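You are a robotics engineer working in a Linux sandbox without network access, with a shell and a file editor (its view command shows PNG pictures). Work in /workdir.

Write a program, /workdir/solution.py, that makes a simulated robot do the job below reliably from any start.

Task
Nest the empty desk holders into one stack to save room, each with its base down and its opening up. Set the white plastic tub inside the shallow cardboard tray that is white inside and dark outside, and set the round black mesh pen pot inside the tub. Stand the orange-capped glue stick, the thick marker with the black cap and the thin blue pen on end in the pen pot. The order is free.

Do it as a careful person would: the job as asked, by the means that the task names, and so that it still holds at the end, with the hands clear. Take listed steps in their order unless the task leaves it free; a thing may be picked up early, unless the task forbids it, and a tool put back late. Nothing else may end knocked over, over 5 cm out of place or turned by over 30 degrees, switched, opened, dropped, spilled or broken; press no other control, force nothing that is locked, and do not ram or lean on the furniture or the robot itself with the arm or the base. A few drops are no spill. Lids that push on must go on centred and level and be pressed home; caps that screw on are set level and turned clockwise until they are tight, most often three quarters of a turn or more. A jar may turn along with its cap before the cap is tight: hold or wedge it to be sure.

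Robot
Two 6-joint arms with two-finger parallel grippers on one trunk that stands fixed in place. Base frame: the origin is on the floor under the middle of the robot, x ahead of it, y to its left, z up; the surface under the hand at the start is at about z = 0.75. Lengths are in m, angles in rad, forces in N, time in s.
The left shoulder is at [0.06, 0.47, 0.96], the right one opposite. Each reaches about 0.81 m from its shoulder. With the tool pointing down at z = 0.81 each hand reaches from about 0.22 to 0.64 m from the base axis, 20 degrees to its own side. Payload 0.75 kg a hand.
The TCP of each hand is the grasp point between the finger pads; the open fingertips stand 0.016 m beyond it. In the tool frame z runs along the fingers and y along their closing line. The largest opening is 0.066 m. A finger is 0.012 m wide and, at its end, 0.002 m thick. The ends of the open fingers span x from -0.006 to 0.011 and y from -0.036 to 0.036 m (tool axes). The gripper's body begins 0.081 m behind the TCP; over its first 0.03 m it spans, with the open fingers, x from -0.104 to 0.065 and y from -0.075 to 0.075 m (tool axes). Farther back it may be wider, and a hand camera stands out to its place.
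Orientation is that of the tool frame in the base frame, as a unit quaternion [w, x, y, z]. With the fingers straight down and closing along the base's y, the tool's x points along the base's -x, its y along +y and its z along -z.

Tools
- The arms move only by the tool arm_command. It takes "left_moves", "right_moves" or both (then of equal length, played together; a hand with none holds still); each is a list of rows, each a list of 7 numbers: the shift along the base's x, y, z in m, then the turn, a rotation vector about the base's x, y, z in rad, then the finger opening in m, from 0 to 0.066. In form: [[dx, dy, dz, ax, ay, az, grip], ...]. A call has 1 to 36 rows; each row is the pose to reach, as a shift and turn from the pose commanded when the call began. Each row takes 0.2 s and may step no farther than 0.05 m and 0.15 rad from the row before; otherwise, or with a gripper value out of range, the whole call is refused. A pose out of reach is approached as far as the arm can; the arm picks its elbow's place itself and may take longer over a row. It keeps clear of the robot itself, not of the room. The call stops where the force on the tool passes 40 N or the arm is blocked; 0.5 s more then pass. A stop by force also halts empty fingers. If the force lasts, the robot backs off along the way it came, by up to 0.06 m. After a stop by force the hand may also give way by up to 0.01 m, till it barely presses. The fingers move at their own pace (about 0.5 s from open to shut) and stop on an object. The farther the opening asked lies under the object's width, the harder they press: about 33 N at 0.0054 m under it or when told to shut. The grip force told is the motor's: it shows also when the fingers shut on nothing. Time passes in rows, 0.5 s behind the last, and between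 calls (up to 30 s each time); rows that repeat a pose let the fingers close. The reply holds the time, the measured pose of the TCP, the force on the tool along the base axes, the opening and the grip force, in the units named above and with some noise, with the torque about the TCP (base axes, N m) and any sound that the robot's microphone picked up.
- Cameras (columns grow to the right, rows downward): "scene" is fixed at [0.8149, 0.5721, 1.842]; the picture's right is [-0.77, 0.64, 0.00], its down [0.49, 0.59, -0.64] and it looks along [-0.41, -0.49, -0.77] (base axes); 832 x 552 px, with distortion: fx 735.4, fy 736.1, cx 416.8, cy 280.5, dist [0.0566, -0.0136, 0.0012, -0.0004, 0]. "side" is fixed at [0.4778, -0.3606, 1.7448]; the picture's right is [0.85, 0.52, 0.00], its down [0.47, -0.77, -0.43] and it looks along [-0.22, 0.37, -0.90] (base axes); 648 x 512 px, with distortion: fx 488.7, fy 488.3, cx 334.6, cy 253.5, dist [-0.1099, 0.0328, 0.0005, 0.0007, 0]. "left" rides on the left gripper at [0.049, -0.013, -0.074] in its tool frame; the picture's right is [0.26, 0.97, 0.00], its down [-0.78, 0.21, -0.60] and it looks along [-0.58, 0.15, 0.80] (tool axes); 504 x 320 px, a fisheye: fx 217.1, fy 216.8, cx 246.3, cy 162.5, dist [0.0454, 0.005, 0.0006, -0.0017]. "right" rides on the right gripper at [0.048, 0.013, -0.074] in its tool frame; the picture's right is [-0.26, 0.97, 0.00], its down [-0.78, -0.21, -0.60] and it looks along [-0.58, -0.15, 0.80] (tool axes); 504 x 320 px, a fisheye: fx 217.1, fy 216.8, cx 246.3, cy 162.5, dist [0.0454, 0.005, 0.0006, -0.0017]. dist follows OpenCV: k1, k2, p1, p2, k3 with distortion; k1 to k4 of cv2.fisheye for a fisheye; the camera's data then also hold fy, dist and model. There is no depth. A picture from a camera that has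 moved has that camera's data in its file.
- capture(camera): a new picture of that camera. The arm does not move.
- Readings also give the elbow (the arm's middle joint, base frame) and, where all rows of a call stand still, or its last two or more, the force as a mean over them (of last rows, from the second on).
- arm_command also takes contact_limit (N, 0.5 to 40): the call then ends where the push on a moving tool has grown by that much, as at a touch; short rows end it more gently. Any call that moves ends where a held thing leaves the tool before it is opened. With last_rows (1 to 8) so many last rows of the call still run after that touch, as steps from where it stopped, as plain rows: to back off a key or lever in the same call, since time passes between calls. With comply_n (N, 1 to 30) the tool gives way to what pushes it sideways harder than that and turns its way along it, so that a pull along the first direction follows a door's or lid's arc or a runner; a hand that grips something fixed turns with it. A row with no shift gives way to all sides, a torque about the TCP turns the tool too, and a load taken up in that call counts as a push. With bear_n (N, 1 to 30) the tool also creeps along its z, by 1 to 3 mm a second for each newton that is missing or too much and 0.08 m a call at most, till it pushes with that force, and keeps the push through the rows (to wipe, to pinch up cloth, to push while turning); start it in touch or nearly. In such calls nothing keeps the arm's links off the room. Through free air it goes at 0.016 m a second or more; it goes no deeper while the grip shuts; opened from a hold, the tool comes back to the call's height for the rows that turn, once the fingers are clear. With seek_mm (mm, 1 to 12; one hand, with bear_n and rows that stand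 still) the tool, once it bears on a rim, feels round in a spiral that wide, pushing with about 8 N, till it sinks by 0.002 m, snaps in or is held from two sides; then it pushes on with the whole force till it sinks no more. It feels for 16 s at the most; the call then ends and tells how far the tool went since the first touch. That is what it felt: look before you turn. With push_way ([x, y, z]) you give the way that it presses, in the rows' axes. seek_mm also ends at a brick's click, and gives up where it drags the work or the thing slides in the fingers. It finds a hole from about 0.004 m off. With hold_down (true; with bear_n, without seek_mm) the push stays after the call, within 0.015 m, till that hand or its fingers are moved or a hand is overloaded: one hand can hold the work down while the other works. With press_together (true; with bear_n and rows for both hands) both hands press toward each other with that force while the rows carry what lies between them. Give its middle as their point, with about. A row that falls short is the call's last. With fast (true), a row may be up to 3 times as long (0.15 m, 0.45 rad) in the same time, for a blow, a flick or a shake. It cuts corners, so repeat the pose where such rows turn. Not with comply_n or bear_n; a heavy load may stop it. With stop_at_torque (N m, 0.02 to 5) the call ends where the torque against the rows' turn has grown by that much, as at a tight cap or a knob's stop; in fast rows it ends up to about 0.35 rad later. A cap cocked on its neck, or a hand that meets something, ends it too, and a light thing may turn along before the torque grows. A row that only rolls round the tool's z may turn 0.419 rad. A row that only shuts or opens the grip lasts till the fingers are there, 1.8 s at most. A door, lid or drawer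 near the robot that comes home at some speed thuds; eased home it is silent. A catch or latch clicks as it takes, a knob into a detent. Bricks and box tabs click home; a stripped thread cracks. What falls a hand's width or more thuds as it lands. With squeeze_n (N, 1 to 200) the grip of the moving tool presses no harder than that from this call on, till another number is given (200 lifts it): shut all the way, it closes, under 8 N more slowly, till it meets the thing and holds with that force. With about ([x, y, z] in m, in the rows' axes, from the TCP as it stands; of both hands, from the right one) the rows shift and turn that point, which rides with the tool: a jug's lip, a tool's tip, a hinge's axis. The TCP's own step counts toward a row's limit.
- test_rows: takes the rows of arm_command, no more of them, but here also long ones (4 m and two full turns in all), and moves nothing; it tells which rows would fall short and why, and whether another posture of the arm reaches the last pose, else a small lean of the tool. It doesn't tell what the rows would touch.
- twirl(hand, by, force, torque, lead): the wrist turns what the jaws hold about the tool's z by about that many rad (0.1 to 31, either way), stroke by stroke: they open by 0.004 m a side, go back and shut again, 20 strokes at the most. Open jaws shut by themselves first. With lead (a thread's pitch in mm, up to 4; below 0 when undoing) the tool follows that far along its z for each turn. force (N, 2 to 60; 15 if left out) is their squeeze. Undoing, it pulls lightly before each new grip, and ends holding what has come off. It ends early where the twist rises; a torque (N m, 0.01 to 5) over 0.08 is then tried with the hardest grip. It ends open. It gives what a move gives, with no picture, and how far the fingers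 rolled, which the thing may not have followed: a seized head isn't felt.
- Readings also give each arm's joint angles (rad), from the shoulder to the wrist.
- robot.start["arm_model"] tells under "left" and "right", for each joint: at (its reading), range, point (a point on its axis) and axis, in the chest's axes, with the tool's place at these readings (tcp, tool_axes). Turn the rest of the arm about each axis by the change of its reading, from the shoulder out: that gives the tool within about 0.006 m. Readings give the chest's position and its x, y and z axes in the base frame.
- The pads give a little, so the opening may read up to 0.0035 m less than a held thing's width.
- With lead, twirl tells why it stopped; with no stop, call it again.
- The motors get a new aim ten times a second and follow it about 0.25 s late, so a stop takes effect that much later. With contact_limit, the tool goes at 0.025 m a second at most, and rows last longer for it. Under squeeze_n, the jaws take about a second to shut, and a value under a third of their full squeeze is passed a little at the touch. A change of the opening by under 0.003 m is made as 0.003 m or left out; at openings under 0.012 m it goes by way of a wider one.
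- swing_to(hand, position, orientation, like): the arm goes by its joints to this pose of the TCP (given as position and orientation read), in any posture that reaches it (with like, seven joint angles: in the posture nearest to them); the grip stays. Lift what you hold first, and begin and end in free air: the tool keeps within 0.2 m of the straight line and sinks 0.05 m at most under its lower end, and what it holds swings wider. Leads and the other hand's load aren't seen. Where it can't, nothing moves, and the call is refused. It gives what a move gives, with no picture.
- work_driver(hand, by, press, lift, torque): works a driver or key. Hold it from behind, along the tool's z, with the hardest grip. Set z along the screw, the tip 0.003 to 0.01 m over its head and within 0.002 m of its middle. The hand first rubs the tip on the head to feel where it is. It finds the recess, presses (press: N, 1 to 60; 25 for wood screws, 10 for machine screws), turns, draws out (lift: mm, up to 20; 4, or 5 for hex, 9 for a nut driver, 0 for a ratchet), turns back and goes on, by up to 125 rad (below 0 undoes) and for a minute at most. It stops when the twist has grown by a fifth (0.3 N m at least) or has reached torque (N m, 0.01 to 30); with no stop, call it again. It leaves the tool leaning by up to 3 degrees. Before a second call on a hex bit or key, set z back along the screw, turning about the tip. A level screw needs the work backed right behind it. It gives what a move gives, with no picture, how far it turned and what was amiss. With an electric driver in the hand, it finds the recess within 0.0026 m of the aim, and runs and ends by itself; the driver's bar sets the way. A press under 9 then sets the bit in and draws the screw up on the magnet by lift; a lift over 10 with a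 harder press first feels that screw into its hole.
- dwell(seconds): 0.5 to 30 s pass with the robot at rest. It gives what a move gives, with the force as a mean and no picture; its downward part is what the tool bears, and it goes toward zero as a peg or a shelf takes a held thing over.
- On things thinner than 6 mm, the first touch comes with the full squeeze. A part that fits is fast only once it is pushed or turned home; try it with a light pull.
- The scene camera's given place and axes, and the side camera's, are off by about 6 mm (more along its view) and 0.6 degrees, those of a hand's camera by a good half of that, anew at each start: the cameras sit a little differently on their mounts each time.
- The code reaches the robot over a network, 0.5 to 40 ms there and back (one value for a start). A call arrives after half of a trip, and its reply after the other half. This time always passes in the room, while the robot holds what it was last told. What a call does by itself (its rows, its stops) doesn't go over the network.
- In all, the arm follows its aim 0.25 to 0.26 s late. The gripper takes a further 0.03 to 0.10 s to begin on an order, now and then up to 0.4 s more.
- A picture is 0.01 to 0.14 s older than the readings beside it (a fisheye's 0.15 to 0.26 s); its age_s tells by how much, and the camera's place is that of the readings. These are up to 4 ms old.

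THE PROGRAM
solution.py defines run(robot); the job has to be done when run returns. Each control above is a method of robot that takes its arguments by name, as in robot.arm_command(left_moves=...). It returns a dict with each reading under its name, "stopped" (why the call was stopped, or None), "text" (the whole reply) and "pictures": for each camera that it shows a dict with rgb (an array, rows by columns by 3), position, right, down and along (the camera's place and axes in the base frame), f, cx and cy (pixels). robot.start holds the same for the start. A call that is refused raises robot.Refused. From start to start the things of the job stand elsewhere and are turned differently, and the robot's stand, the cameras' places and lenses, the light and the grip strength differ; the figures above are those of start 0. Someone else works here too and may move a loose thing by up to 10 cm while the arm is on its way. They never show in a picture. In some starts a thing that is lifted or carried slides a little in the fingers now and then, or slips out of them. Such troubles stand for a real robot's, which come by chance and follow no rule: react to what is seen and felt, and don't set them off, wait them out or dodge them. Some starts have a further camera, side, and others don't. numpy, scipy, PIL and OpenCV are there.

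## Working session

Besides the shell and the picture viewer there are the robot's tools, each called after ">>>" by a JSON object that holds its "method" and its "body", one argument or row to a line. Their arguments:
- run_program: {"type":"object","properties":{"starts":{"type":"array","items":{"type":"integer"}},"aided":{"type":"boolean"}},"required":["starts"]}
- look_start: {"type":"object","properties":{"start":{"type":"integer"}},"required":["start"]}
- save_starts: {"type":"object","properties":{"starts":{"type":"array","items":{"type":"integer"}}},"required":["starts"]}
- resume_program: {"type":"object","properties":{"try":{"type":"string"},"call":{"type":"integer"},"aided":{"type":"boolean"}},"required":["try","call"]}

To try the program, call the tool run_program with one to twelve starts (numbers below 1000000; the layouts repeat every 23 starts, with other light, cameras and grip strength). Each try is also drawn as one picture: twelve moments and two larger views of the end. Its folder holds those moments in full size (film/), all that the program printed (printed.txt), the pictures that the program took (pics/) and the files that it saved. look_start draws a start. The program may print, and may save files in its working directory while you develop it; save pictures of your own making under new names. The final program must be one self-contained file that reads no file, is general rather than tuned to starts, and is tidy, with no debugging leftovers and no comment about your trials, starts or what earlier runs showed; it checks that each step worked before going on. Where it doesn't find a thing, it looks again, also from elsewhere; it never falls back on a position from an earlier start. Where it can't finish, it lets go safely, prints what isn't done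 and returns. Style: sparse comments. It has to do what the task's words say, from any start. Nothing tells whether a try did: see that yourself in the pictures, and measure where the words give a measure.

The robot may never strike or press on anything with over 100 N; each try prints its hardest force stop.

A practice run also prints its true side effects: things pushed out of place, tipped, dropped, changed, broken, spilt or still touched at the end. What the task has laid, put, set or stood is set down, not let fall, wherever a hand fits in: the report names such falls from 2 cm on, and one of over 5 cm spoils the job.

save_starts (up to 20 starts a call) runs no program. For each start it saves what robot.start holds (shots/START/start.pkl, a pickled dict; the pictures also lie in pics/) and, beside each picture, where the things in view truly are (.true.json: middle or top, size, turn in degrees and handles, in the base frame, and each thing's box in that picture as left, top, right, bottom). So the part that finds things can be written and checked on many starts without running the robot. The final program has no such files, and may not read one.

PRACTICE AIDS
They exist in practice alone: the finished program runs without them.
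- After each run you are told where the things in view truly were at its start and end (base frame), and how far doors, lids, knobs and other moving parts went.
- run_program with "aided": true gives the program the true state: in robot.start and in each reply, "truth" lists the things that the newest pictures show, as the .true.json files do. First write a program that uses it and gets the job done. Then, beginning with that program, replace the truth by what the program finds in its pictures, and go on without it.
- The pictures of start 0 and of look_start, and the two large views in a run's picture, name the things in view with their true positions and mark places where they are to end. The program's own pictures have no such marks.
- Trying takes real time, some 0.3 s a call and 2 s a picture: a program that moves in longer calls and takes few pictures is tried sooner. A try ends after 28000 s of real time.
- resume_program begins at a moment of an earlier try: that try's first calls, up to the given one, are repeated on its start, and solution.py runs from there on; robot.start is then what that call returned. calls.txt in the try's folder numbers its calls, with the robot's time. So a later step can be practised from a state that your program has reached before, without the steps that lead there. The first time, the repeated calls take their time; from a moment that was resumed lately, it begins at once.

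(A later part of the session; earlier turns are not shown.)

```bash
cd /workdir; cat dev/build.sh; ls runs | tail -15; wc -l dev/src/*.py
```

```text
#!/bin/bash
# build.sh [final]
cd /workdir/dev
if [ "$1" = final ]; then cat src/*.py > ../solution.py; else cat src/*.py exp/dbg_tail.py > ../solution.py; fi
python3 -m py_compile ../solution.py && wc -l ../solution.py
023_start143
023_start144
023_start145
023_start146
023_start147
024_start139
024_start140
024_start148
024_start149
024_start150
024_start151
024_start152
024_start153
024_start154
024_start155
   97 dev/src/a_geom.py
  183 dev/src/b_arm.py
  202 dev/src/c_things.py
  257 dev/src/d_plan.py
  150 dev/src/e_view.py
  287 dev/src/f_sight.py
  352 dev/src/g_job.py
 1528 total
```

```bash
cd /workdir/dev; cat src/a_geom.py src/b_arm.py src/c_things.py
```

```text
"""Nests the tub in the tray and the pen pot in the tub, then stands three sticks in the pot."""
import functools
import itertools

import cv2
import numpy as np
from scipy.spatial.transform import Rotation

TABLE = 0.75
UP = np.array([0.0, 0.0, 1.0])
rad = np.radians
norm = np.linalg.norm
inv = np.linalg.inv


class Trouble(Exception):
    pass


def rot_y(a):
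    c, s = np.cos(a), np.sin(a)
    return np.array([[c, 0, s], [0, 1, 0], [-s, 0, c]])


def rot_z(a):
    c, s = np.cos(a), np.sin(a)
    return np.array([[c, -s, 0], [s, c, 0], [0, 0, 1]])


def rot_vec(v):
    return cv2.Rodrigues(np.asarray(v, float))[0]


def turn_between(A, B):
    return Rotation.from_matrix(B[:3, :3] @ A[:3, :3].T).as_rotvec()


def frame(R=np.eye(3), p=(0, 0, 0)):
    T = np.eye(4)
    T[:3, :3], T[:3, 3] = R, p
    return T


def shifted(T, d):
    return frame(T[:3, :3], T[:3, 3] + d)


def blend(A, B, share):
    return frame(rot_vec(share * turn_between(A, B)) @ A[:3, :3], (A + share * (B - A))[:3, 3])


def distance(A, B):
    """Shift and turn between two poses as one length."""
    return norm((B - A)[:3, 3]) + 0.08 * norm(turn_between(A, B))


def apply(T, points):
    return points @ T[:3, :3].T + T[:3, 3]


def unit(v):
    return v / (norm(v, axis=-1, keepdims=True) + 1e-12)


def flat(angle):
    return np.array([np.cos(angle), np.sin(angle), 0.0])


def bearing(v):
    return np.arctan2(v[1], v[0])


def tool(heading, tilt=0.0, roll=0.0):
    """Fingers down, then tipped toward the heading about their closing line."""
    return rot_z(heading) @ rot_y(np.pi - tilt) @ rot_z(roll)


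def lattice(*axes):
    return np.stack(np.meshgrid(*axes, indexing="ij"), -1).reshape(-1, len(axes))


def box_skin(low, high, step):
    points = lattice(*[np.linspace(a, b, int((b - a) / step) + 2) for a, b in zip(low, high)])
    return points[(np.isclose(points, low) | np.isclose(points, high)).any(1)]


def rounded_loop(a, b, r, z, step):
    """Points and tangents, anticlockwise round a rounded rectangle."""
    angles = (np.arange(4)[:, None] + np.linspace(0, 1, 12)).ravel() * np.pi / 2
    centres = np.repeat([(1, 1), (-1, 1), (-1, -1), (1, -1)], 12, 0) * (a - r, b - r)
    corners = centres + r * np.c_[np.cos(angles), np.sin(angles)]
    corners = np.c_[np.vstack([corners, corners[:1]]), np.full(49, z)]
    run = np.r_[0, np.cumsum(norm(np.diff(corners, axis=0), axis=1) + 1e-9)]
    count = max(int(run[-1] / step), 8)
    at = (np.arange(count) + 0.5) * run[-1] / count
    points = np.stack([np.interp(at, run, c) for c in corners.T], 1)
    return points, unit(np.roll(points, -1, 0) - np.roll(points, 1, 0))


UPPER, FORE, HAND, CRANK = np.hypot(0.3, 0.06), 0.3, 0.1997, np.arctan2(0.06, 0.3)
LOW = np.array([-2.9, -1.7, 0.6, -2.9, 0.2, -2.9])
HIGH = np.array([2.9, 1.15, 2.85, 2.9, 2.1, 2.9])
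LEEWAY = np.array([0.1, 0.04, 0.15, 0.1, 0.06, 0.1])
PLAY = rad([0.12, 0, 0.31, 0.17, 0.21, 0.19])
GIVE = rad(0.378)  # of the shoulder, per N m
OPEN = 0.066


@functools.lru_cache
def hand_skin(opening):
    """Points in the tool frame: on the fingers and between their tips, and on the gripper's body."""
    parts = [lattice([0.002], np.linspace(-opening / 2, opening / 2, 17), [0.012])]
    for depth in np.arange(0, 0.09, 0.007):
        half, thick = min(0.008 + 0.27 * depth, 0.03), min(0.002 + 0.3 * depth, 0.024)
        across = 0.002 + np.linspace(-half, half, int(half / 0.004) + 1)
        faces = opening / 2 + np.array([0, thick])
        parts.append(lattice(across, np.r_[faces, -faces], [0.016 - depth]))
    return np.vstack(parts), BODY


BODY = np.vstack([
    box_skin((-0.032, -0.075, -0.12), (0.032, 0.075, -0.078), 0.016),
    box_skin((0.035, -0.03, -0.1), (0.066, 0.03, -0.066), 0.016),
    box_skin((-0.104, -0.025, -0.14), (-0.05, 0.025, -0.085), 0.016),
    *[rounded_loop(r, r, r, z, 0.016)[0] for r in (0.05, 0.085) for z in (-0.145, -0.19)]])
PADS = lattice((-0.004, 0.002, 0.008), [0], np.linspace(-0.016, 0.014, 7))
HAND_BALLS = np.array([(0, 0, -0.005, 0.018), (0, 0, -0.04, 0.04), (0, 0, -0.1, 0.08), (-0.075, 0, -0.11, 0.045),
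                       (0, 0, -0.17, 0.08)])


class Arm:
    """Joint angles here are the true ones: the readings plus the estimated offsets.

    Slack is how far each joint's command is ahead of the joint, which friction holds back.
    Lag is how far above its goal the last move ended.
    """

    def __init__(self, robot, name):
        self.robot, self.name = robot, name
        self.side = 1 if name == "left" else -1
        self.shoulder = np.array([0.06, 0.47 * self.side, 0.96])
        self.offset = np.zeros(6)
        self.mount = np.eye(4)
        self.slack, self.lag = np.zeros(6), 0.0
        self.opening = OPEN
        self.other = self.load = self.hold = self.aimed = None
        self.note(robot.start)

    def note(self, reply):
        j, s = reply[self.name + "_joint angles"], -self.side
        self.read = np.array([s * j[0], j[1], j[3], s * j[4], j[5], s * j[6]])
        self.width, self.force = reply[self.name + "_grip_width"], reply[self.name + "_ft_force"]
        torque = np.cross(self.wrist(self.read) - self.shoulder, self.force)
        self.slack[1] = -GIVE * rot_z(self.read[0])[:, 1] @ torque
        if self.load:
            self.load.pose = self.pose @ self.hold

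    @property
    def q(self):
        return self.read + self.offset

    @property
    def pose(self):
        return self.fk(self.q)

    def elbow(self, q):
        return self.shoulder + UPPER * (rot_z(q[0]) @ rot_y(q[1] + CRANK))[:, 2]

    def wrist(self, q):
        return self.elbow(q) + FORE * (rot_z(q[0]) @ rot_y(q[1] + q[2]))[:, 2]

    def reach(self, q):
        return norm((self.wrist(q) - self.shoulder)[:2])

    def fk(self, q):
        R = rot_z(q[0]) @ rot_y(q[1] + q[2]) @ rot_z(q[3]) @ rot_y(q[4]) @ rot_z(q[5])
        return frame(R, self.wrist(q) + HAND * R[:, 2])

    def hinges(self, q):
        """The twist of each joint about the base's origin, one to a column."""
        waist = rot_z(q[0])
        fore = waist @ rot_y(q[1] + q[2])
        axes = np.array([UP, waist[:, 1], waist[:, 1], fore[:, 2], (fore @ rot_z(q[3]))[:, 1], self.fk(q)[:3, 2]])
        points = [self.shoulder] * 2 + [self.elbow(q)] * 2 + [self.wrist(q)] * 2
        return np.c_[axes, np.cross(points, axes)].T

    def balls(self, q):
        """Rows of x, y, z, radius that cover the hand and the forearm."""
        hand, fore = apply(self.fk(q), HAND_BALLS[:, :3]), np.linspace(self.elbow(q), self.wrist(q), 6)
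        return np.vstack([np.c_[hand, HAND_BALLS[:, 3]], np.c_[fore, [0.05] * 6]])

    def eye_on(self, target, heading, slant, away, spin=0.0):
        """The TCP pose that shows the target in the part of the picture that the fingers leave free."""
        R = tool(heading, slant, spin)
        eye, R = target - away * R[:, 2], R @ rot_y(rad(10))
        return frame(R, eye - R @ (0.049, -0.013 * self.side, -0.074))

    def ik(self, T, leeway=0.0):
        w = T[:3, 3] - HAND * T[:3, 2] - self.shoulder
        cosine = (w @ w - UPPER ** 2 - FORE ** 2) / (2 * UPPER * FORE)
        if abs(cosine) >= 1:
            return None
        bend = np.arccos(cosine)
        pitch = np.arctan2(norm(w[:2]), w[2]) - np.arctan2(FORE * np.sin(bend), UPPER + FORE * cosine)
        M = (rot_z(bearing(w)) @ rot_y(pitch + bend)).T @ T[:3, :3]
        q = np.array([bearing(w), pitch - CRANK, bend + CRANK, np.arctan2(M[1, 2], M[0, 2]),
                      np.arccos(np.clip(M[2, 2], -1, 1)), np.arctan2(M[2, 1], -M[2, 0])])
        return q if (q > LOW - leeway * LEEWAY).all() and (q < HIGH + leeway * LEEWAY).all() else None

    @staticmethod
    def strain(q):
        """Cost of a posture that is near a limit, stretched out or straight in the wrist."""
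        low = np.maximum(LOW + [0.3, 0.3, 0.6, 0.3, 0.35, 0.35] - q, 0)
        high = np.maximum(q - HIGH + [0.3, 0.2, 0.35, 0.3, 0.2, 0.35], 0)
        return 8 * (low @ low + high @ high) + 0.05 * abs(q[3]) + 20 * max(0.85 - q[2], 0)

    def line(self, A, B):
        count, path = int(distance(A, B) / 0.012) + 1, []
        for share in np.arange(1, count + 1) / count:
            q = self.ik(blend(A, B, share), leeway=1)
            if q is None or path and abs(q - path[-1]).max() > 0.4:
                return None
            path.append(q)
        return path

    @staticmethod
    def sweep(q0, q1):
        count = int((abs(q1 - q0) * [2, 2, 2, 1, 1, 1]).max() / 0.08) + 1
        return list(np.linspace(q0, q1, count + 1)[1:])

    def aim(self, q, slack):
        """The joint angles to command so that the soft joints come to rest at q."""
        return q - self.offset + slack - [0, 0.047 * self.reach(q), 0, 0, 0, 0]

    def play(self, q):
        """The slack of joints that turn backward and forward."""
        reach, low, high = self.reach(q), -PLAY, PLAY.copy()
        low[1], high[1] = -GIVE * (2 + 4.4 * reach), GIVE * (1.15 + 2.15 * reach)
        return low, high

    def pace(self, aims, step):
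        poses = [self.fk(q) for q in aims]
        spans = [max(norm((B - A)[:3, 3]), norm(turn_between(A, B)) / 3.6, abs(dq).max() / 5)
                 for A, B, dq in zip(poses, poses[1:], np.diff(aims, axis=0))]
        run = np.r_[0, np.cumsum(spans)]
        at = np.linspace(0, run[-1], int(run[-1] / step) + 2)
        return [self.fk(q) for q in np.stack([np.interp(at, run, joint) for joint in np.transpose(aims)], 1)]

    def send(self, poses):
        """Leads the command from the first pose through the rest; tells what stopped the arm."""
        poses = poses + poses[-1:]
        for k in range(0, len(poses) - 1, 36):
            rows = [[*(T - poses[k])[:3, 3], *turn_between(poses[k], T), self.opening] for T in poses[k + 1:k + 37]]
            reply = self.robot.arm_command(**{self.name + "_moves": np.array(rows).tolist()})
            for arm in (self, self.other):
                arm.slack = arm.slack * (not reply["stopped"])
                arm.note(reply)
            if reply["stopped"]:
                return reply["stopped"]
        return None

    def follow(self, path, step):
        last = self.q
        aims = [self.aim(last, self.slack)]
        for goal in path:
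            self.slack = np.clip(self.slack + 10 * (goal - last), *self.play(goal))
            aims += [self.aim(last, self.slack), self.aim(goal, self.slack)]
            last = goal
        stopped = self.send(self.pace(aims, step))
        self.aimed, self.lag = aims[-1], (self.pose - self.fk(last))[2, 3]
        return stopped

    def relax(self):
        """Takes back the push of a move that fell short."""
        self.slack = np.zeros(6)
        self.send(self.pace([self.aimed, self.aim(self.q, self.slack)], 0.02))

    def grip(self, opening):
        self.opening = opening
        self.send([self.pose] * 4)


CELL = 0.004
BRIGHT, BLUE, ORANGE = np.array([1, 1, 1]) / 3, np.array([-1, 0, 1]), np.array([2, -1.4, -0.6])
EDGE = np.dtype([("point", "f4", 3), ("axis", "f4", 3), ("tint", "f4", 3), ("radius", "f4"), ("bulge", "f4"),
                 ("loose", "f4"), ("weight", "f4")])


def edges(points, axes, tint, radius=0.0, bulge=0.0, loose=0.0, weight=1.0):
    """Short pieces of outline and the colour change expected across them.

    With a radius a piece is a strip with two borders, without one it is a step. With a bulge it is a
    colour border round a stick. Loose is the gain for a strip's contrast of any other colour.
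    """
    out = np.zeros(len(points), EDGE)
    for name, value in zip(EDGE.names, (points, axes, tint, radius, bulge, loose, weight)):
        out[name] = value
    return out


class Thing:
    pose = holder = home = None
    sure = slipped = False
    returns = 0  # how often it was put back on the desk
    overlooked = 0  # how often a close look failed to show it
    sheen = 0.0  # width of the pale seam along its outline

    def outline(self, turns):
        """A thing shows other edges when it stands than when it lies."""
        return self.outlines[bool((abs(turns[..., 2, 2]) - 0.7).sum() > 0)]

    @property
    def standing(self):
        return abs(self.pose[2, 2]) > 0.7

    @property
    def placed(self):
        known = self.holder and self.pose is not None and self.holder.pose is not None
        return bool(known and self.sits(inv(self.holder.pose) @ self.pose))

    @property
    def potted(self):
        return isinstance(self, Rod) and self.placed

    @property
    def foot(self):
        return apply(self.pose, self.skin)[:, 2].min()

    @property
    def top(self):
        return apply(self.pose, self.skin)[:, 2].max()


class Bin(Thing):
    """An open holder; its frame lies in the middle of its base."""

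    def __init__(self, name, half, corner, height, floor, lip=0.001, taper=0.0, bank=0.0):
        self.name, self.half, self.corner = name, np.array(half), corner
        self.height, self.floor, self.lip, self.taper = height, floor, lip, taper
        self.bank = bank  # lean of fingers that touch both the lip and the wall under it
        self.round, self.radius = half[0] == corner, half[1]
        self.thinnest = 0.0008
        self.skin = np.vstack([self.loop(z, (height - z) * taper + lip * (z < height), 0.012)[0]
                               for z in np.linspace(0, height, 6)])

    @property
    def way_out(self):
        return unit(UP + self.pose[:3, 2])

    def loop(self, z, inset, step):
        return rounded_loop(*(self.half - inset), max(self.corner - inset, 0), z, step)

    def beyond(self, local):
        """How far points in this frame lie outside the rim, seen from above."""
        d = abs(local[..., :2]) - self.half + self.corner
        return norm(np.maximum(d, 0), axis=-1) + np.minimum(d.max(-1), 0) - self.corner

    def gap(self, points):
        local = apply(inv(self.pose), points)
        out, above = self.beyond(local), local[..., 2] - self.height
        wall = abs(out + self.lip + self.taper * np.maximum(-above, 0))
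        rim = np.maximum(abs(out + self.lip / 2) - self.lip / 2, 0)
        return np.minimum(np.hypot(wall, np.maximum(above, 0)), np.hypot(rim, above))

    def hides(self, points, eye):
        start, end = apply(inv(self.pose), points), apply(inv(self.pose), eye)
        levels = np.linspace(0, self.height, 5)[:, None]
        share = np.clip((levels - start[:, 2]) / np.maximum(end[2] - start[:, 2], 1e-6), 0, 1)
        crossings = start + share[..., None] * (end - start)
        inside = self.beyond(crossings) + (self.height - crossings[..., 2]) * self.taper < 0.002
        within = (self.beyond(start) < 0) & (start[:, 2] > 0)
        return np.where(within, ~inside[-1], inside.any(0)) & (start[:, 2] < self.height)

    def centred(self, hold):
        """Its pose in the tool frame once the fingers have brought it into their middle."""
        rim = apply(hold, self.loop(self.height - 0.01, self.lip / 2, 0.004)[0])
        return shifted(hold, -rim[norm(rim, axis=1).argmin()] * (0, 1, 0))

    def sits(self, T):
        base = apply(T, self.loop(0, self.lip + self.taper * self.height, 0.02)[0])
        return T[2, 2] > np.cos(rad(8)) and self.holder.beyond(base).max() < 0 and -0.005 < T[2, 3] < 0.015


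class Rod(Thing):
    """A stick along its own z; its frame lies in its middle."""

    way_out = UP

    def __init__(self, name, length, radius, stub, hue, parts, borders, ends=()):
        self.name, self.length, self.radius, self.hue = name, length, radius, hue
        self.stub = stub  # length left behind the grasp
        self.round, self.thinnest = True, 2 * radius - 0.006
        self.skin = np.vstack([rounded_loop(radius, radius, radius, z, 0.008)[0]
                               for z in np.linspace(-length / 2, length / 2, 15)])
        pieces = [edges([z * UP], UP, tint, bulge=radius, weight=weight) for z, tint, weight in borders]
        pieces += [edges(np.linspace(low, high, count)[:, None] * UP, UP, tint, radius, loose=loose, weight=weight)
                   for low, high, count, tint, loose, weight in (*parts, *ends)]
        self.outlines = np.concatenate(pieces[:len(borders) + len(parts)]), np.concatenate(pieces)

    def gap(self, points):
        local = apply(inv(self.pose), points)
        out, past = norm(local[..., :2], axis=-1) - self.radius, abs(local[..., 2]) - self.length / 2
        return np.hypot(np.maximum(out, 0), np.maximum(past, 0)) + np.minimum(np.maximum(out, past), 0)

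    @staticmethod
    def centred(hold):
        axis = hold[:3, 2]
        return frame(rot_vec(np.cross(axis, unit(axis * (1, 0, 1)))) @ hold[:3, :3], hold[:3, 3] * (1, 0, 1))

    def sits(self, T):
        foot = apply(T, self.skin)[:, 2].min()
        return self.standing and self.holder.beyond(T[:3, 3]) < 0 and abs(foot) < 0.025


class Desk:
    def __init__(self):
        tray = self.tray = Bin("cardboard tray", (0.2035, 0.1255), 0.002, 0.046, 0.002)
        tub = self.tub = Bin("white tub", (0.135, 0.085), 0.036, 0.1, 0.003, lip=0.008, taper=0.13, bank=rad(19))
        pot = self.pot = Bin("pen pot", (0.04, 0.04), 0.04, 0.098, 0.004, lip=0.002)
        points, axes = tray.loop(0.046, 0, 0.016)
        straight = (tray.half - abs(points[:, :2])).max(1) > 0.025
        tray.outlines = [edges(points[straight], axes[straight], 2.5 * BRIGHT)] * 2
        tub.outlines = [np.r_[edges(*tub.loop(0.1, 0, 0.014), 6 * BRIGHT),
                              edges(*tub.loop(0.1, 0.0085, 0.028), -12 * BRIGHT, weight=0.5)]] * 2
        rim = edges(*pot.loop(0.096, 0.002, 0.007), -3 * BRIGHT, 0.002, loose=4)
        mesh = edges(np.linspace(0.008, 0.088, 10)[:, None] * UP, UP, -7 * BRIGHT, 0.039, weight=2)
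        pot.outlines = [np.r_[rim, edges(*pot.loop(0.003, 0.001, 0.009), -5 * BRIGHT), mesh],
                        np.r_[rim, edges(*pot.loop(0.004, 0.003, 0.014), -3 * BRIGHT, 0.001, weight=0.5)]]
        self.glue = Rod("glue stick", 0.097, 0.0123, 0.008, ORANGE,
                        [(0.016, 0.044, 6, 2.5 * ORANGE, 0, 1.5), (-0.04, 0.004, 6, 3 * BRIGHT, 1, 1)],
                        [(0.011, 2.5 * ORANGE, 3)])
        self.glue.sheen = 0.0025
        self.marker = Rod("marker", 0.135, 0.0088, 0.015, np.zeros(3),
                          [(-0.055, 0.016, 9, 2.5 * BRIGHT, 2.5, 1), (0.031, 0.06, 5, -4 * BRIGHT, 4, 1)],
                          [(0.021, -1.5 * BRIGHT, 3), (-0.06, 1.5 * BRIGHT, 2)],
                          [(-0.065, -0.063, 2, -3 * BRIGHT, 0, 1.5)])
        self.pen = Rod("blue pen", 0.142, 0.005, 0.023, BLUE,
                       [(-0.058, 0.015, 10, 1.8 * BLUE, 0, 1), (0.025, 0.049, 4, -3 * BRIGHT, 2, 0.6)],
                       [(0.02, -2.5 * BLUE, 2), (-0.063, 2.5 * BLUE, 1.5)],
                       [(0.028, 0.052, 4, -3 * BRIGHT, 0, 1.5)])
        self.rods = [self.glue, self.marker, self.pen]
        self.things = [tray, tub, pot, *self.rods]
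        for thing, holder in zip(self.things[1:], (tray, tub, pot, pot, pot)):
            thing.holder = holder
        self.clutter = np.zeros((0, 3))

    def bins(self):
        return [thing for thing in self.things if isinstance(thing, Bin) and thing.pose is not None]

    def contents(self, holder):
        inside = [thing for thing in self.things if thing.holder is holder and thing.placed]
        return inside + [deeper for thing in inside for deeper in self.contents(thing)]

    def settled(self, thing, T):
        """The pose made level and brought to rest on the desk or in the holders under it."""
        axis = T[:3, 2]
        R = rot_vec(np.cross(axis, unit(axis * ((0, 0, 1) if abs(axis[2]) > 0.7 else (1, 1, 0))))) @ T[:3, :3]
        larger = [other for other in self.things[:min(self.things.index(thing), 3)] if other.pose is not None]
        level = TABLE + sum(other.floor for other in larger if other.beyond(apply(inv(other.pose), T[:3, 3])) < 0)
        return frame(R, (*T[:2, 3], level - (thing.skin @ R[2]).min()))

    def propped(self, thing):
        return distance(thing.pose, self.settled(thing, thing.pose)) > 0.012

    def relief(self, skip):
        """Heights of the holders' walls on a grid of cells, with the base's origin in the middle."""
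        heights = np.full((800, 800), TABLE, np.float32)
        for thing in set(self.bins()) - {skip}:
            points = apply(thing.pose, thing.skin)
            np.maximum.at(heights, tuple(np.int32(points[:, :2] / CELL + 400).T), points[:, 2])
        return cv2.dilate(heights, np.ones((3, 3)))

    def gap(self, points, skip=()):
        """Distance of each point from the robot's deck and the things on the desk."""
        gaps = np.hypot(np.maximum(points[..., 0] - 0.178, 0), np.maximum(points[..., 2] - 0.836, 0))
        for thing in self.things:
            if thing.pose is not None and thing not in skip:
                gaps = np.minimum(gaps, thing.gap(points))
        for x, y, top in self.clutter:
            out = np.hypot(points[..., 0] - x, points[..., 1] - y) - 0.022
            gaps = np.minimum(gaps, np.hypot(np.maximum(out, 0), np.maximum(points[..., 2] - top, 0)))
        return gaps
```

```bash
cd /workdir/dev; cat src/d_plan.py src/e_view.py
```

```text
ROLLS = (0, np.pi)


def backed(T, length, way):
    """The pose from which the fingers come to T without a move along their closing line."""
    return shifted(T, length * unit(way - way @ T[:3, 1] * T[:3, 1]))


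def squeeze_cost(gap, wanted):
    return 10 * max(1 - gap / wanted, 0) ** 2 if gap > wanted / 6 else np.inf


def change_cost(former, T):
    return 0 if former is None else min(80 * distance(former, T), 2.5)


def ball_gap(A, B):
    return (norm(A[:, None, :3] - B[:, :3], axis=-1) - A[:, None, 3] - B[:, 3]).min()


def cheapest(options, extra_cost):
    """The option, a tuple that begins with its cost, that is best when the dearer-to-reckon rest is added."""
    best, limit = None, np.inf
    for cost, *option in sorted(options, key=lambda option: option[0]):
        if cost >= limit:
            break
        cost += extra_cost(*option, limit - cost)
        if cost < limit:
            best, limit = (cost, *option), cost
    return best


class Planner:
    def __init__(self, desk, arms):
        self.desk, self.arms = desk, arms
        self.misses = []

    def nearest_arm(self, point):
        return min(self.arms, key=lambda arm: norm(point - arm.shoulder))

    def hand_cost(self, T, opening, thing=None, held=False):
        """Cost of the hand's nearness to all but what the fingers take, at T and on the way down to it."""
        fingers, body = (apply(T, part) for part in hand_skin(opening))
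        cost = squeeze_cost(body[:, 2].min() - TABLE, 0.02) + squeeze_cost(fingers[:, 2].min() - TABLE + 0.012, 0.006)
        way = (backed(T, 1, thing.way_out if thing and not held else UP) - T)[:3, 3]
        for points, skip, wanted in ((fingers, [thing], 0.012), (body, [thing] * held, 0.025)):
            points = points[points[:, 2] < TABLE + 0.17]
            if len(points):
                column = points + np.array([0, 0.012, 0.03])[:, None, None] * way
                cost += squeeze_cost(self.desk.gap(column, skip).min(), wanted)
        return cost

    def grasps(self, thing):
        """Yields (kind, cost, TCP pose, opening).

        Grasps of one kind leave the same ways into the holder; those of no kind only serve to move a thing aside.
        """
        if isinstance(thing, Bin):
            return self.rim_grasps(thing)
        stout = thing is self.desk.glue and thing.standing
        return itertools.chain(self.top_grasps(thing) if stout else [],
                               [] if stout and not self.desk.propped(thing) else self.side_grasps(thing))

    @staticmethod
    def rim_grasps(thing):
        tipped = thing.round and thing.pose[2, 2] < 0.95
        for k, turn, tilt, roll in itertools.product(range(16) if thing.round else (4, 12), (1, -1),
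                                                     rad(range(0, 49 if tipped else 37, 12)), ROLLS):
            out = flat(k * np.pi / 8)
            bank = rot_vec(thing.bank * np.cross(UP, out))
            # Flat fingers slanted across a curved wall only hold it near their tips.
            depth = 0.01 - 0.013 * tilt * thing.round
            point = out * (thing.half[1] - thing.lip / 2) + thing.height * UP - depth * bank[:, 2]
            T = thing.pose @ frame(bank @ tool(k * np.pi / 8 + turn * np.pi / 2, tilt, roll), point)
            cost = tilt + 3 * tilt ** 2 + roll / 8
            yield (0 if thing.round else k, turn, tilt, roll), cost, T, 0.046
            if tipped:
                yield None, cost + 2 + 3 * thing.returns, T, 0.046

    @staticmethod
    def top_grasps(rod):
        up = rod.pose[:3, 2] * np.sign(rod.pose[2, 2])
        top = frame(rot_vec(np.cross(UP, up)), rod.pose[:3, 3] + (rod.length / 2 - 0.002) * up)
        for heading, tilt, roll, opening in itertools.product(np.arange(16) * np.pi / 8, rad([0, 12, 24, 36]), ROLLS,
                                                              (0.056, 0.036)):
            yield (tilt, roll), tilt + roll / 8 + 60 * (0.056 - opening), top @ frame(tool(heading, tilt, roll)), opening

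    @staticmethod
    def side_grasps(rod):
        holds = [(True, rod.length / 2 - rod.stub, tilt) for tilt in rad([21, 28, 35, 42])]
        holds += [(False, back, tilt) for back in (-0.025, 0, 0.025, 0.045) for tilt in rad([0, 18, 36])
                  if back < rod.length / 2 - rod.stub]
        steep = np.arcsin(min(abs(rod.pose[2, 2]), 1))
        banks = np.linspace(-1, 1, 5 if steep < 0.2 else 15) * min(35 * rod.radius + 2 * steep, 2.9)
        for end, (direct, back, tilt), roll, bank, slack in itertools.product((1, -1), holds, ROLLS, banks, (0.022, 0.012)):
            along, opening = end * rod.pose[:3, 2], 2 * rod.radius + slack
            R = rot_vec(bank * along) @ tool(bearing(along), tilt + steep * np.sign(along[2]), roll)
            point, outward = rod.pose[:3, 3] - back * along, unit(np.cross(R[:, 1], along))
            outward *= -np.sign(outward @ R[:, 2])
            fingers = hand_skin(opening)[0] @ R.T
            off_desk = (TABLE + 0.001 - point[2] - fingers[:, 2].min()) / max(outward[2], 0.3)
            point += outward * max(off_desk, -(fingers @ outward).min() - max(rod.radius, 0.008))
            cost = roll / 3 + 12 * R[2, 1] ** 2 + 150 * (0.022 - slack)
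            cost += 4 * abs(tilt - rad(35)) if direct else 5.5 + 7 * rod.returns + tilt + 20 * abs(back)
            yield (end, tilt, roll) if direct else None, cost, frame(R, point), opening

    @staticmethod
    def upright(hold):
        """The turn of a held stick that stands with its gripped end up and the fingers pointing along x."""
        up = hold[:3, 2] * (1 if hold[:3, 2] @ hold[:3, 3] < 0 else -1)
        ahead = unit(UP - up[2] * up) if abs(up[2]) < 0.99 else unit(np.cross(up, [0, 1, 0]))
        return np.array([ahead, np.cross(up, ahead), up]) @ hold[:3, :3]

    def seats(self, arm, thing, hold):
        """Yields (cost, pose) for the held thing in the holder where it belongs."""
        desk, holder = self.desk, thing.holder.pose
        if isinstance(thing, Bin):
            spots = lattice(np.linspace(-0.04, 0.04, 5), np.linspace(-1, 1, 5) * (0.01 if thing.round else 0.03),
                            [thing.holder.floor])
            later = [self.nearest_arm(rod.pose[:3, 3]) for rod in desk.rods if rod.pose is not None]
            for spot, turn in itertools.product(spots, rad(range(0, 360, 15 if thing.round else 180))):
                T = frame(rot_z(bearing(holder[:3, 0]) + turn), apply(holder, spot))
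                stretch = max(norm(T[:2, 3] - user.shoulder[:2]) for user in later + [arm])
                yield abs(spot) @ (7, 60 if thing.round else 20, 0) + 40 * max(stretch - 0.6, 0), T
            return
        floor = holder[:3, 3] + thing.holder.floor * UP
        stout = thing is desk.glue
        radii = (0.01, 0.014) if stout else (0.007, 0.014, 0.021)
        spots = [r * flat(a) for r in radii for a in np.arange(16) * np.pi / 8]
        headings = bearing(floor - arm.shoulder) + rad(np.arange(-60, 61, 15))
        for heading, lean in itertools.product(headings, [0] if stout else rad([0, 6, 12])):
            R = rot_z(heading) @ rot_y(lean)
            poses = [frame(R @ self.upright(hold), floor + spot + R[:, 2] * thing.length / 2) for spot in spots]
            gaps = desk.gap(np.array([apply(T, thing.skin) for T in poses]), [thing]).min(1)
            for gap, spot, T in zip(gaps, spots, poses):
                cost = squeeze_cost(gap, 0.012) + 2 * lean + 300 * (radii[-1] - norm(spot)) * stout
                if cost < np.inf:
                    yield cost, T

    def rests(self, arm, thing, hold):
        """Yields (cost, pose) for the held thing on the open desk; a lying stick is in line with the arm."""
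        if not thing.round:
            yield 0, thing.home
            return
        ways = [] if thing in self.desk.rods[1:] else [(turn, 0) for turn in rad(range(0, 360, 30))]
        if isinstance(thing, Rod):
            ways += [(turn, np.pi / 2) for turn in rad([-20, 0, 20, 160, 180, 200])]
        beside = self.desk.tray.pose[1, 3] + arm.side * np.array([0.22, 0.26, 0.3])
        for spot, (turn, pitch) in itertools.product(lattice((0.38, 0.43, 0.48), beside, [0]), ways):
            R = rot_z(bearing(spot - arm.shoulder) + turn) @ rot_y(pitch)
            T = self.desk.settled(thing, frame(R @ self.upright(hold) if isinstance(thing, Rod) else R, spot))
            skin = apply(T, thing.skin[::3])
            lane = np.vstack([skin, skin + 0.04 * unit(arm.shoulder - spot) * (1, 1, 0)])
            cost = squeeze_cost(self.desk.gap(lane, [thing]).min(), 0.06) + 6 * abs(spot[0] - 0.43)
            yield cost + pitch * abs(np.sin(turn)), T

    def rise(self, thing):
        """How far above its seat a thing is clear of its holder and of what stands in it."""
        tops = [other.top for other in (thing.holder, *self.desk.contents(thing.holder)) if other is not thing]
        return max(tops) - thing.holder.pose[2, 3] + (0.04 if thing is self.desk.tub else 0.028)

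    def release(self, thing):
        if isinstance(thing, Rod):
            return 2 * thing.radius + 0.009
        return 0.05 if thing is self.desk.tub else 0.026

    def best_seat(self, arm, thing, hold, former=None, aside=False):
        """(cost, TCP pose) of the best way to set the held thing down, or None."""
        options, rise = [], (0.04 if aside else self.rise(thing)) * UP
        for cost, seat in (self.rests if aside else self.seats)(arm, thing, hold):
            T = seat @ inv(hold)
            q, above = arm.ik(T), arm.ik(shifted(T, rise))
            if q is not None and above is not None and abs(q - above).max() < 1.2:
                cost += arm.strain(q) + arm.strain(above) / 2 + 0.25 * norm(above - arm.q) * bool(arm.load)
                options.append((cost + change_cost(former, T), T))
        options = sorted(options, key=lambda option: option[0])[:150]
        return cheapest(options, lambda T, _: self.hand_cost(T, self.release(thing), thing, True))

    def best_grasp(self, arm, thing, former=None):
        """(cost, kind, TCP pose, opening) of the best grasp that also lets the thing be set down, or None."""
        options, onward = [], {}
        for kind, cost, T, opening in self.grasps(thing):
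            q, above = arm.ik(T), arm.ik(backed(T, 0.06, thing.way_out))
            if q is not None and above is not None and abs(q - above).max() < 1.2 and abs(T[2, 1]) < 0.75:
                cost += arm.strain(q) + arm.strain(above) / 2 + 0.1 * abs(q[5]) + change_cost(former, T)
                cost += 2 * sum(distance(miss, T) < 0.015 for miss in self.misses)
                options.append((cost, kind, T, opening))

        def extra_cost(kind, T, opening, budget):
            cost = self.hand_cost(T, opening, thing)
            if cost < budget and (kind is None or kind not in onward):
                onward[kind] = self.best_seat(arm, thing, inv(T) @ thing.pose, aside=kind is None)
            if cost >= budget or not onward[kind]:
                return np.inf
            return cost + onward[kind][0] + 0.15 * abs(arm.ik(T) - arm.ik(onward[kind][1])).max()

        return cheapest(options, extra_cost)

    def vantage(self, arm, target, away, dislike, busy):
        """A pose with a free view of the target, clear of the other arm in its busy postures."""
        taken = np.vstack([arm.other.balls(q) for q in busy])
        options = []
        for turn, slant, far in itertools.product(rad(range(-90, 91, 15)), rad([10, 25, 40, 55]), (1, 1.2, 1.45)):
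            heading = bearing(target - arm.shoulder) + turn
            T = arm.eye_on(target, heading, slant, far * away)
            q, sight = arm.ik(T), tool(heading, slant)[:, 2]
            if q is not None:
                beam = np.c_[target - np.linspace(0.08, far * away, 8)[:, None] * sight, np.zeros(8)]
                cost = arm.strain(q) + 3 * far + dislike(sight) + 0.2 * norm(q - arm.q)
                cost += 2.5 * max(1 - ball_gap(beam, taken) / 0.03, 0) ** 2
                options.append((cost + 3 * squeeze_cost(ball_gap(arm.balls(q), taken), 0.06), T))
        best = cheapest(options, lambda T, _: self.hand_cost(shifted(T, -0.025 * UP), OPEN))

    def path_gap(self, arm, path):
        skin = np.vstack([*hand_skin(arm.opening), *([apply(arm.hold, arm.load.skin)] if arm.load else [])])
        points = np.vstack([apply(arm.fk(q), skin) for q in path])
        gap = ball_gap(np.vstack([arm.balls(q) for q in path]), arm.other.balls(arm.other.q)) + 0.01
        points = points[points[:, 2] < TABLE + 0.2]
        if len(points):
            gap = min(gap, self.desk.gap(points, [arm.load]).min(), points[:, 2].min() - TABLE)
        return gap

    def lift(self, arm):
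        """A short way up for a thing just gripped, away from what it stands against."""
        T, skin = arm.pose, apply(arm.load.pose, arm.load.skin)
        steps = [0.04 * UP] + [0.04 * UP + 0.01 * flat(a) for a in rad(range(0, 360, 45))]
        steps = [step for step in steps if arm.ik(shifted(T, step)) is not None] or steps
        return shifted(T, max(steps, key=lambda step: min(self.desk.gap(skin + step / 2, [arm.load]).min(), 0.008)))

    def route(self, arm, goal):
        """A joint path to the pose that keeps the hand and its load in free air, or None."""
        start, end, best = arm.pose, arm.ik(goal), (0.004, None)
        if end is None:
            return None
        wanted = 0.8 * np.clip(self.path_gap(arm, [end]), 0.006, 0.03)
        tight = max(0.03 - self.path_gap(arm, [arm.q]), 0)
        high = [q for q in (arm.ik(frame(tool(bearing(p - arm.shoulder)), (*p[:2], 1.1))) for p in
                            (start[:3, 3], goal[:3, 3], arm.shoulder + (0.25, 0, 0))) if q is not None]
        for via, lift in itertools.product([None, *high], (0, 0.02, 0.05, 0.09, 0.14)):
            top = max(start[2, 3], goal[2, 3]) + lift
            for first, last in ((top - start[2, 3], top - goal[2, 3]), (top - start[2, 3], 0), (lift, lift)):
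                A, B = shifted(start, first * UP), shifted(goal, last * UP)
                up, down, over = arm.line(start, A) if first else [arm.q], arm.line(B, goal), arm.ik(B)
                if up is None or down is None or over is None:
                    continue
                ways = [arm.line(A, B), arm.sweep(up[-1], over)]
                for across in ways if via is None else [arm.sweep(up[-1], via) + arm.sweep(via, over)]:
                    if across and abs(across[0] - up[-1]).max() < 0.4:
                        path = up + across + down
                        gap = min(self.path_gap(arm, up) + tight, self.path_gap(arm, across + down))
                        if gap >= wanted:
                            return path
                        best = max(best, (gap, path), key=lambda option: option[0])
        return best[1]


def soft(x):
    return x / np.sqrt(1 + x * x)


def blurred(image, sigma):
    return cv2.GaussianBlur(image, (0, 0), sigma)


def nudged(T, change):
    return frame(rot_vec(change[:3]) @ T[:3, :3], T[:3, 3] + change[3:])


def twists(R, p):
    """Twists about the base's origin for turns about, then shifts along, the axes R at p."""
    return np.block([[R, np.zeros((3, 3))], [np.cross(p, R.T).T, R]])


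class View:
    """A picture from a hand camera; its pose follows the arm's calibration."""

    def __init__(self, picture, arm):
        self.arm, self.read = arm, arm.read.copy()
        self.focal = np.float32([picture["f"], picture["fy"]])
        self.centre = np.float32([picture["cx"], picture["cy"]])
        self.bend = [float(k) for k in picture["dist"][:4]]
        u, _, v = np.linalg.svd(np.array([picture["right"], picture["down"], picture["along"]]).T)
        self.in_tool = inv(arm.fk(self.read)) @ frame(u @ v, picture["position"])
        self.slack = np.eye(4)
        self.place()
        rgb = blurred(np.float32(picture["rgb"]), 0.7)
        self.image = np.dstack([rgb, self.clear(rgb.shape[:2])])

    def place(self):
        self.pose = self.arm.fk(self.read + self.arm.offset) @ self.in_tool @ self.arm.mount @ self.slack

    def pixel(self, local):
        off_axis = np.hypot(local[..., 0], local[..., 1]) + 1e-9
        t = np.minimum(np.arctan2(off_axis, local[..., 2]), 1.6)
        k, s = self.bend, t * t
        scale = t * (1 + s * (k[0] + s * (k[1] + s * (k[2] + s * k[3])))) / off_axis
        return local[..., :2] * scale[..., None] * self.focal + self.centre

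    def project(self, points):
        return self.pixel(apply(inv(self.pose), points))

    def sample(self, uv):
        uv = np.float32(uv)
        count = uv.size // 2
        padded = np.resize(uv, (count // 1024 + 1, 1024, 2))
        return cv2.remap(self.image, padded, None, cv2.INTER_LINEAR).reshape(-1, 4)[:count].reshape(*uv.shape[:-1], 4)

    def clear(self, shape):
        """1 where the picture shows the room, 0 on the fingers, the other arm and the lens's rim."""
        hidden = np.zeros(shape, np.uint8)
        for side in (1, -1):
            rings = []
            for depth in np.linspace(0.002, 0.086, 13):
                half, thick = 0.007 + 0.29 * depth, min(0.002 + 0.32 * depth, 0.026)
                ring = lattice(0.002 + np.linspace(-half, half, 9),
                               side * (self.arm.width / 2 + np.linspace(0, thick, 4)), [0.016 - depth])
                rings.append(self.pixel(apply(inv(self.in_tool), ring)))
            for pair in zip(rings, rings[1:]):
                cv2.fillConvexPoly(hidden, cv2.convexHull(np.int32(np.vstack(pair))), 1)
        for *centre, radius in self.arm.other.balls(self.arm.other.q):
            sight = centre - self.pose[:3, 3]
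            across = unit(np.cross(sight, self.pose[:3, 0]))
            loop = rounded_loop(radius, radius, radius, 0, 0.02)[0][:, :2] @ [across, unit(np.cross(sight, across))]
            if sight @ self.pose[:3, 2] > 0:
                cv2.fillConvexPoly(hidden, cv2.convexHull(np.int32(self.project(centre + loop))), 1)
        hidden = cv2.dilate(hidden, cv2.getStructuringElement(cv2.MORPH_ELLIPSE, (11, 11)))
        rows, columns = np.indices(shape)
        return np.float32((hidden == 0) & (np.hypot(columns - self.centre[0], rows - self.centre[1]) < 244))

    def cover(self, points):
        """Leaves out the part of the picture that these points span."""
        hull = cv2.convexHull(np.int32(self.project(points)))
        self.image[..., 3] = cv2.fillConvexPoly(self.image[..., 3].copy(), hull, 0)

    def probe(self, pieces, R, p):
        """For poses R, p: the pieces' places and cross directions in the camera's frame and the picture.

        Their weights come last; a piece seen end on counts for little.
        """
        R = np.float32(self.pose[:3, :3].T @ R).transpose(0, 2, 1)
        points = pieces["point"] @ R + np.float32((p - self.pose[:3, 3]) @ self.pose[:3, :3])[:, None]
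        axes, away = pieces["axis"] @ R, norm(points, axis=-1, keepdims=True)
        rays = points / away
        cosine = (axes * rays).sum(-1, keepdims=True)
        outward = np.cross(rays, axes) * np.sign(rays @ R[:, 2, :, None])
        normals = unit(np.where(pieces["bulge"][:, None] > 0, axes - cosine * rays, outward))
        points = points + normals * cosine * pieces["bulge"][:, None]
        size = away / self.focal[0]
        uv = self.pixel(points)
        weights = pieces["weight"] / pieces["weight"].sum() * np.minimum(8 * (1 - cosine[..., 0] ** 2), 1)
        return points, normals, size, uv, self.pixel(points + normals * size) - uv, weights

    def contrast(self, pieces, uv, step, size, blur, level=None):
        """How well each piece shows at uv, from -1 to 1, and whether it lies in the clear."""
        radius, span = pieces["radius"][:, None] / size, np.maximum(blur / size, 1.3)
        strip = pieces["radius"] > 0
        inner, outer = np.where(strip[:, None], np.maximum(radius - span, 0), -span), radius + span
        colours = self.sample(np.stack([uv + step * at for at in (-inner, -outer, inner, outer)]))
        clear = colours[..., 3].min(0) > 0.99
        colours = colours[..., :3]
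        level = colours.mean(0) + 12 if level is None else level
        a, b = (colours[0] - colours[1]) / level, (colours[2] - colours[3]) / level
        one, two = (soft(np.einsum("...c,...c", d, pieces["tint"])) for d in (a, b))
        both = (one + two) / 4 + np.minimum(one, two) / 2
        any_colour = soft(np.sqrt(np.maximum(np.einsum("...c,...c", a, b), 0) / 3) * pieces["loose"])
        return np.where(strip, np.maximum(both, any_colour), one), clear

    def score(self, pieces, R, p, blur):
        """Evidence for each pose: near 1 for a plain full view, 0 for no view, below 0 for a miss."""
        scores, chunk = np.zeros(len(p)), 60000 // len(pieces)
        for k in range(0, len(p), chunk):
            _, _, size, uv, step, weights = self.probe(pieces, R[k:k + chunk], p[k:k + chunk])
            shown, clear = self.contrast(pieces, uv, step, size, blur)
            scores[k:k + chunk] = ((shown - 0.25) * clear * weights).sum(1)
        return scores / 0.7

    def match(self, thing, T, reach, bins):
        """Looks for each piece within reach of where pose T puts it.

        Gives points on the thing, the normals of the planes through the lens in which they were seen,
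        their weights, and the share of the outline that is in view.
        """
        pieces = thing.outline(T)
        points, normals, size, uv, step, weights = (a[0] for a in self.probe(pieces, T[None, :3, :3], T[None, :3, 3]))
        shares = np.linspace(-1, 1, 25)[:, None, None]
        shifts = shares * (reach / size + 1.5)
        level = self.sample(uv + step * shifts[::3] * 1.5)[..., :3].mean(0) + 12
        # Averaging along each piece keeps the wires of a mesh from passing for it.
        beside = np.linspace(-2, 2, 3)[:, None, None, None] * unit(step[:, ::-1] * (1, -1))
        shown, clear = self.contrast(pieces, uv + step * shifts + beside, step, size, thing.sheen, level)
        shown, clear = shown.mean(0) * clear[1], clear[1]
        best = (shown * (1 - 0.25 * shares[..., 0] ** 2)).argmax(0)
        k, each = best.clip(1, 23), np.arange(len(pieces))
        before, peak, after = shown[k - 1, each], shown[k, each], shown[k + 1, each]
        fine = np.clip((before - after) / np.minimum(before - 2 * peak + after, -1e-6) / 2, -1, 1)
        seen = points + normals * ((k + fine - 12)[:, None] / 12 * (reach + 1.5 * size))
        world = apply(self.pose, points)
        visible = clear[10:15].all(0)
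        for other in bins:
            if other is not thing:
                visible &= ~other.hides(world, self.pose[:3, 3])
        planes = unit(normals - unit(seen) * (normals * unit(seen)).sum(1, keepdims=True))
        found = np.clip(2 * peak - 0.4, 0, 1) * visible * (best == k)
        return apply(inv(T), world), planes, found * weights, visible @ weights
```

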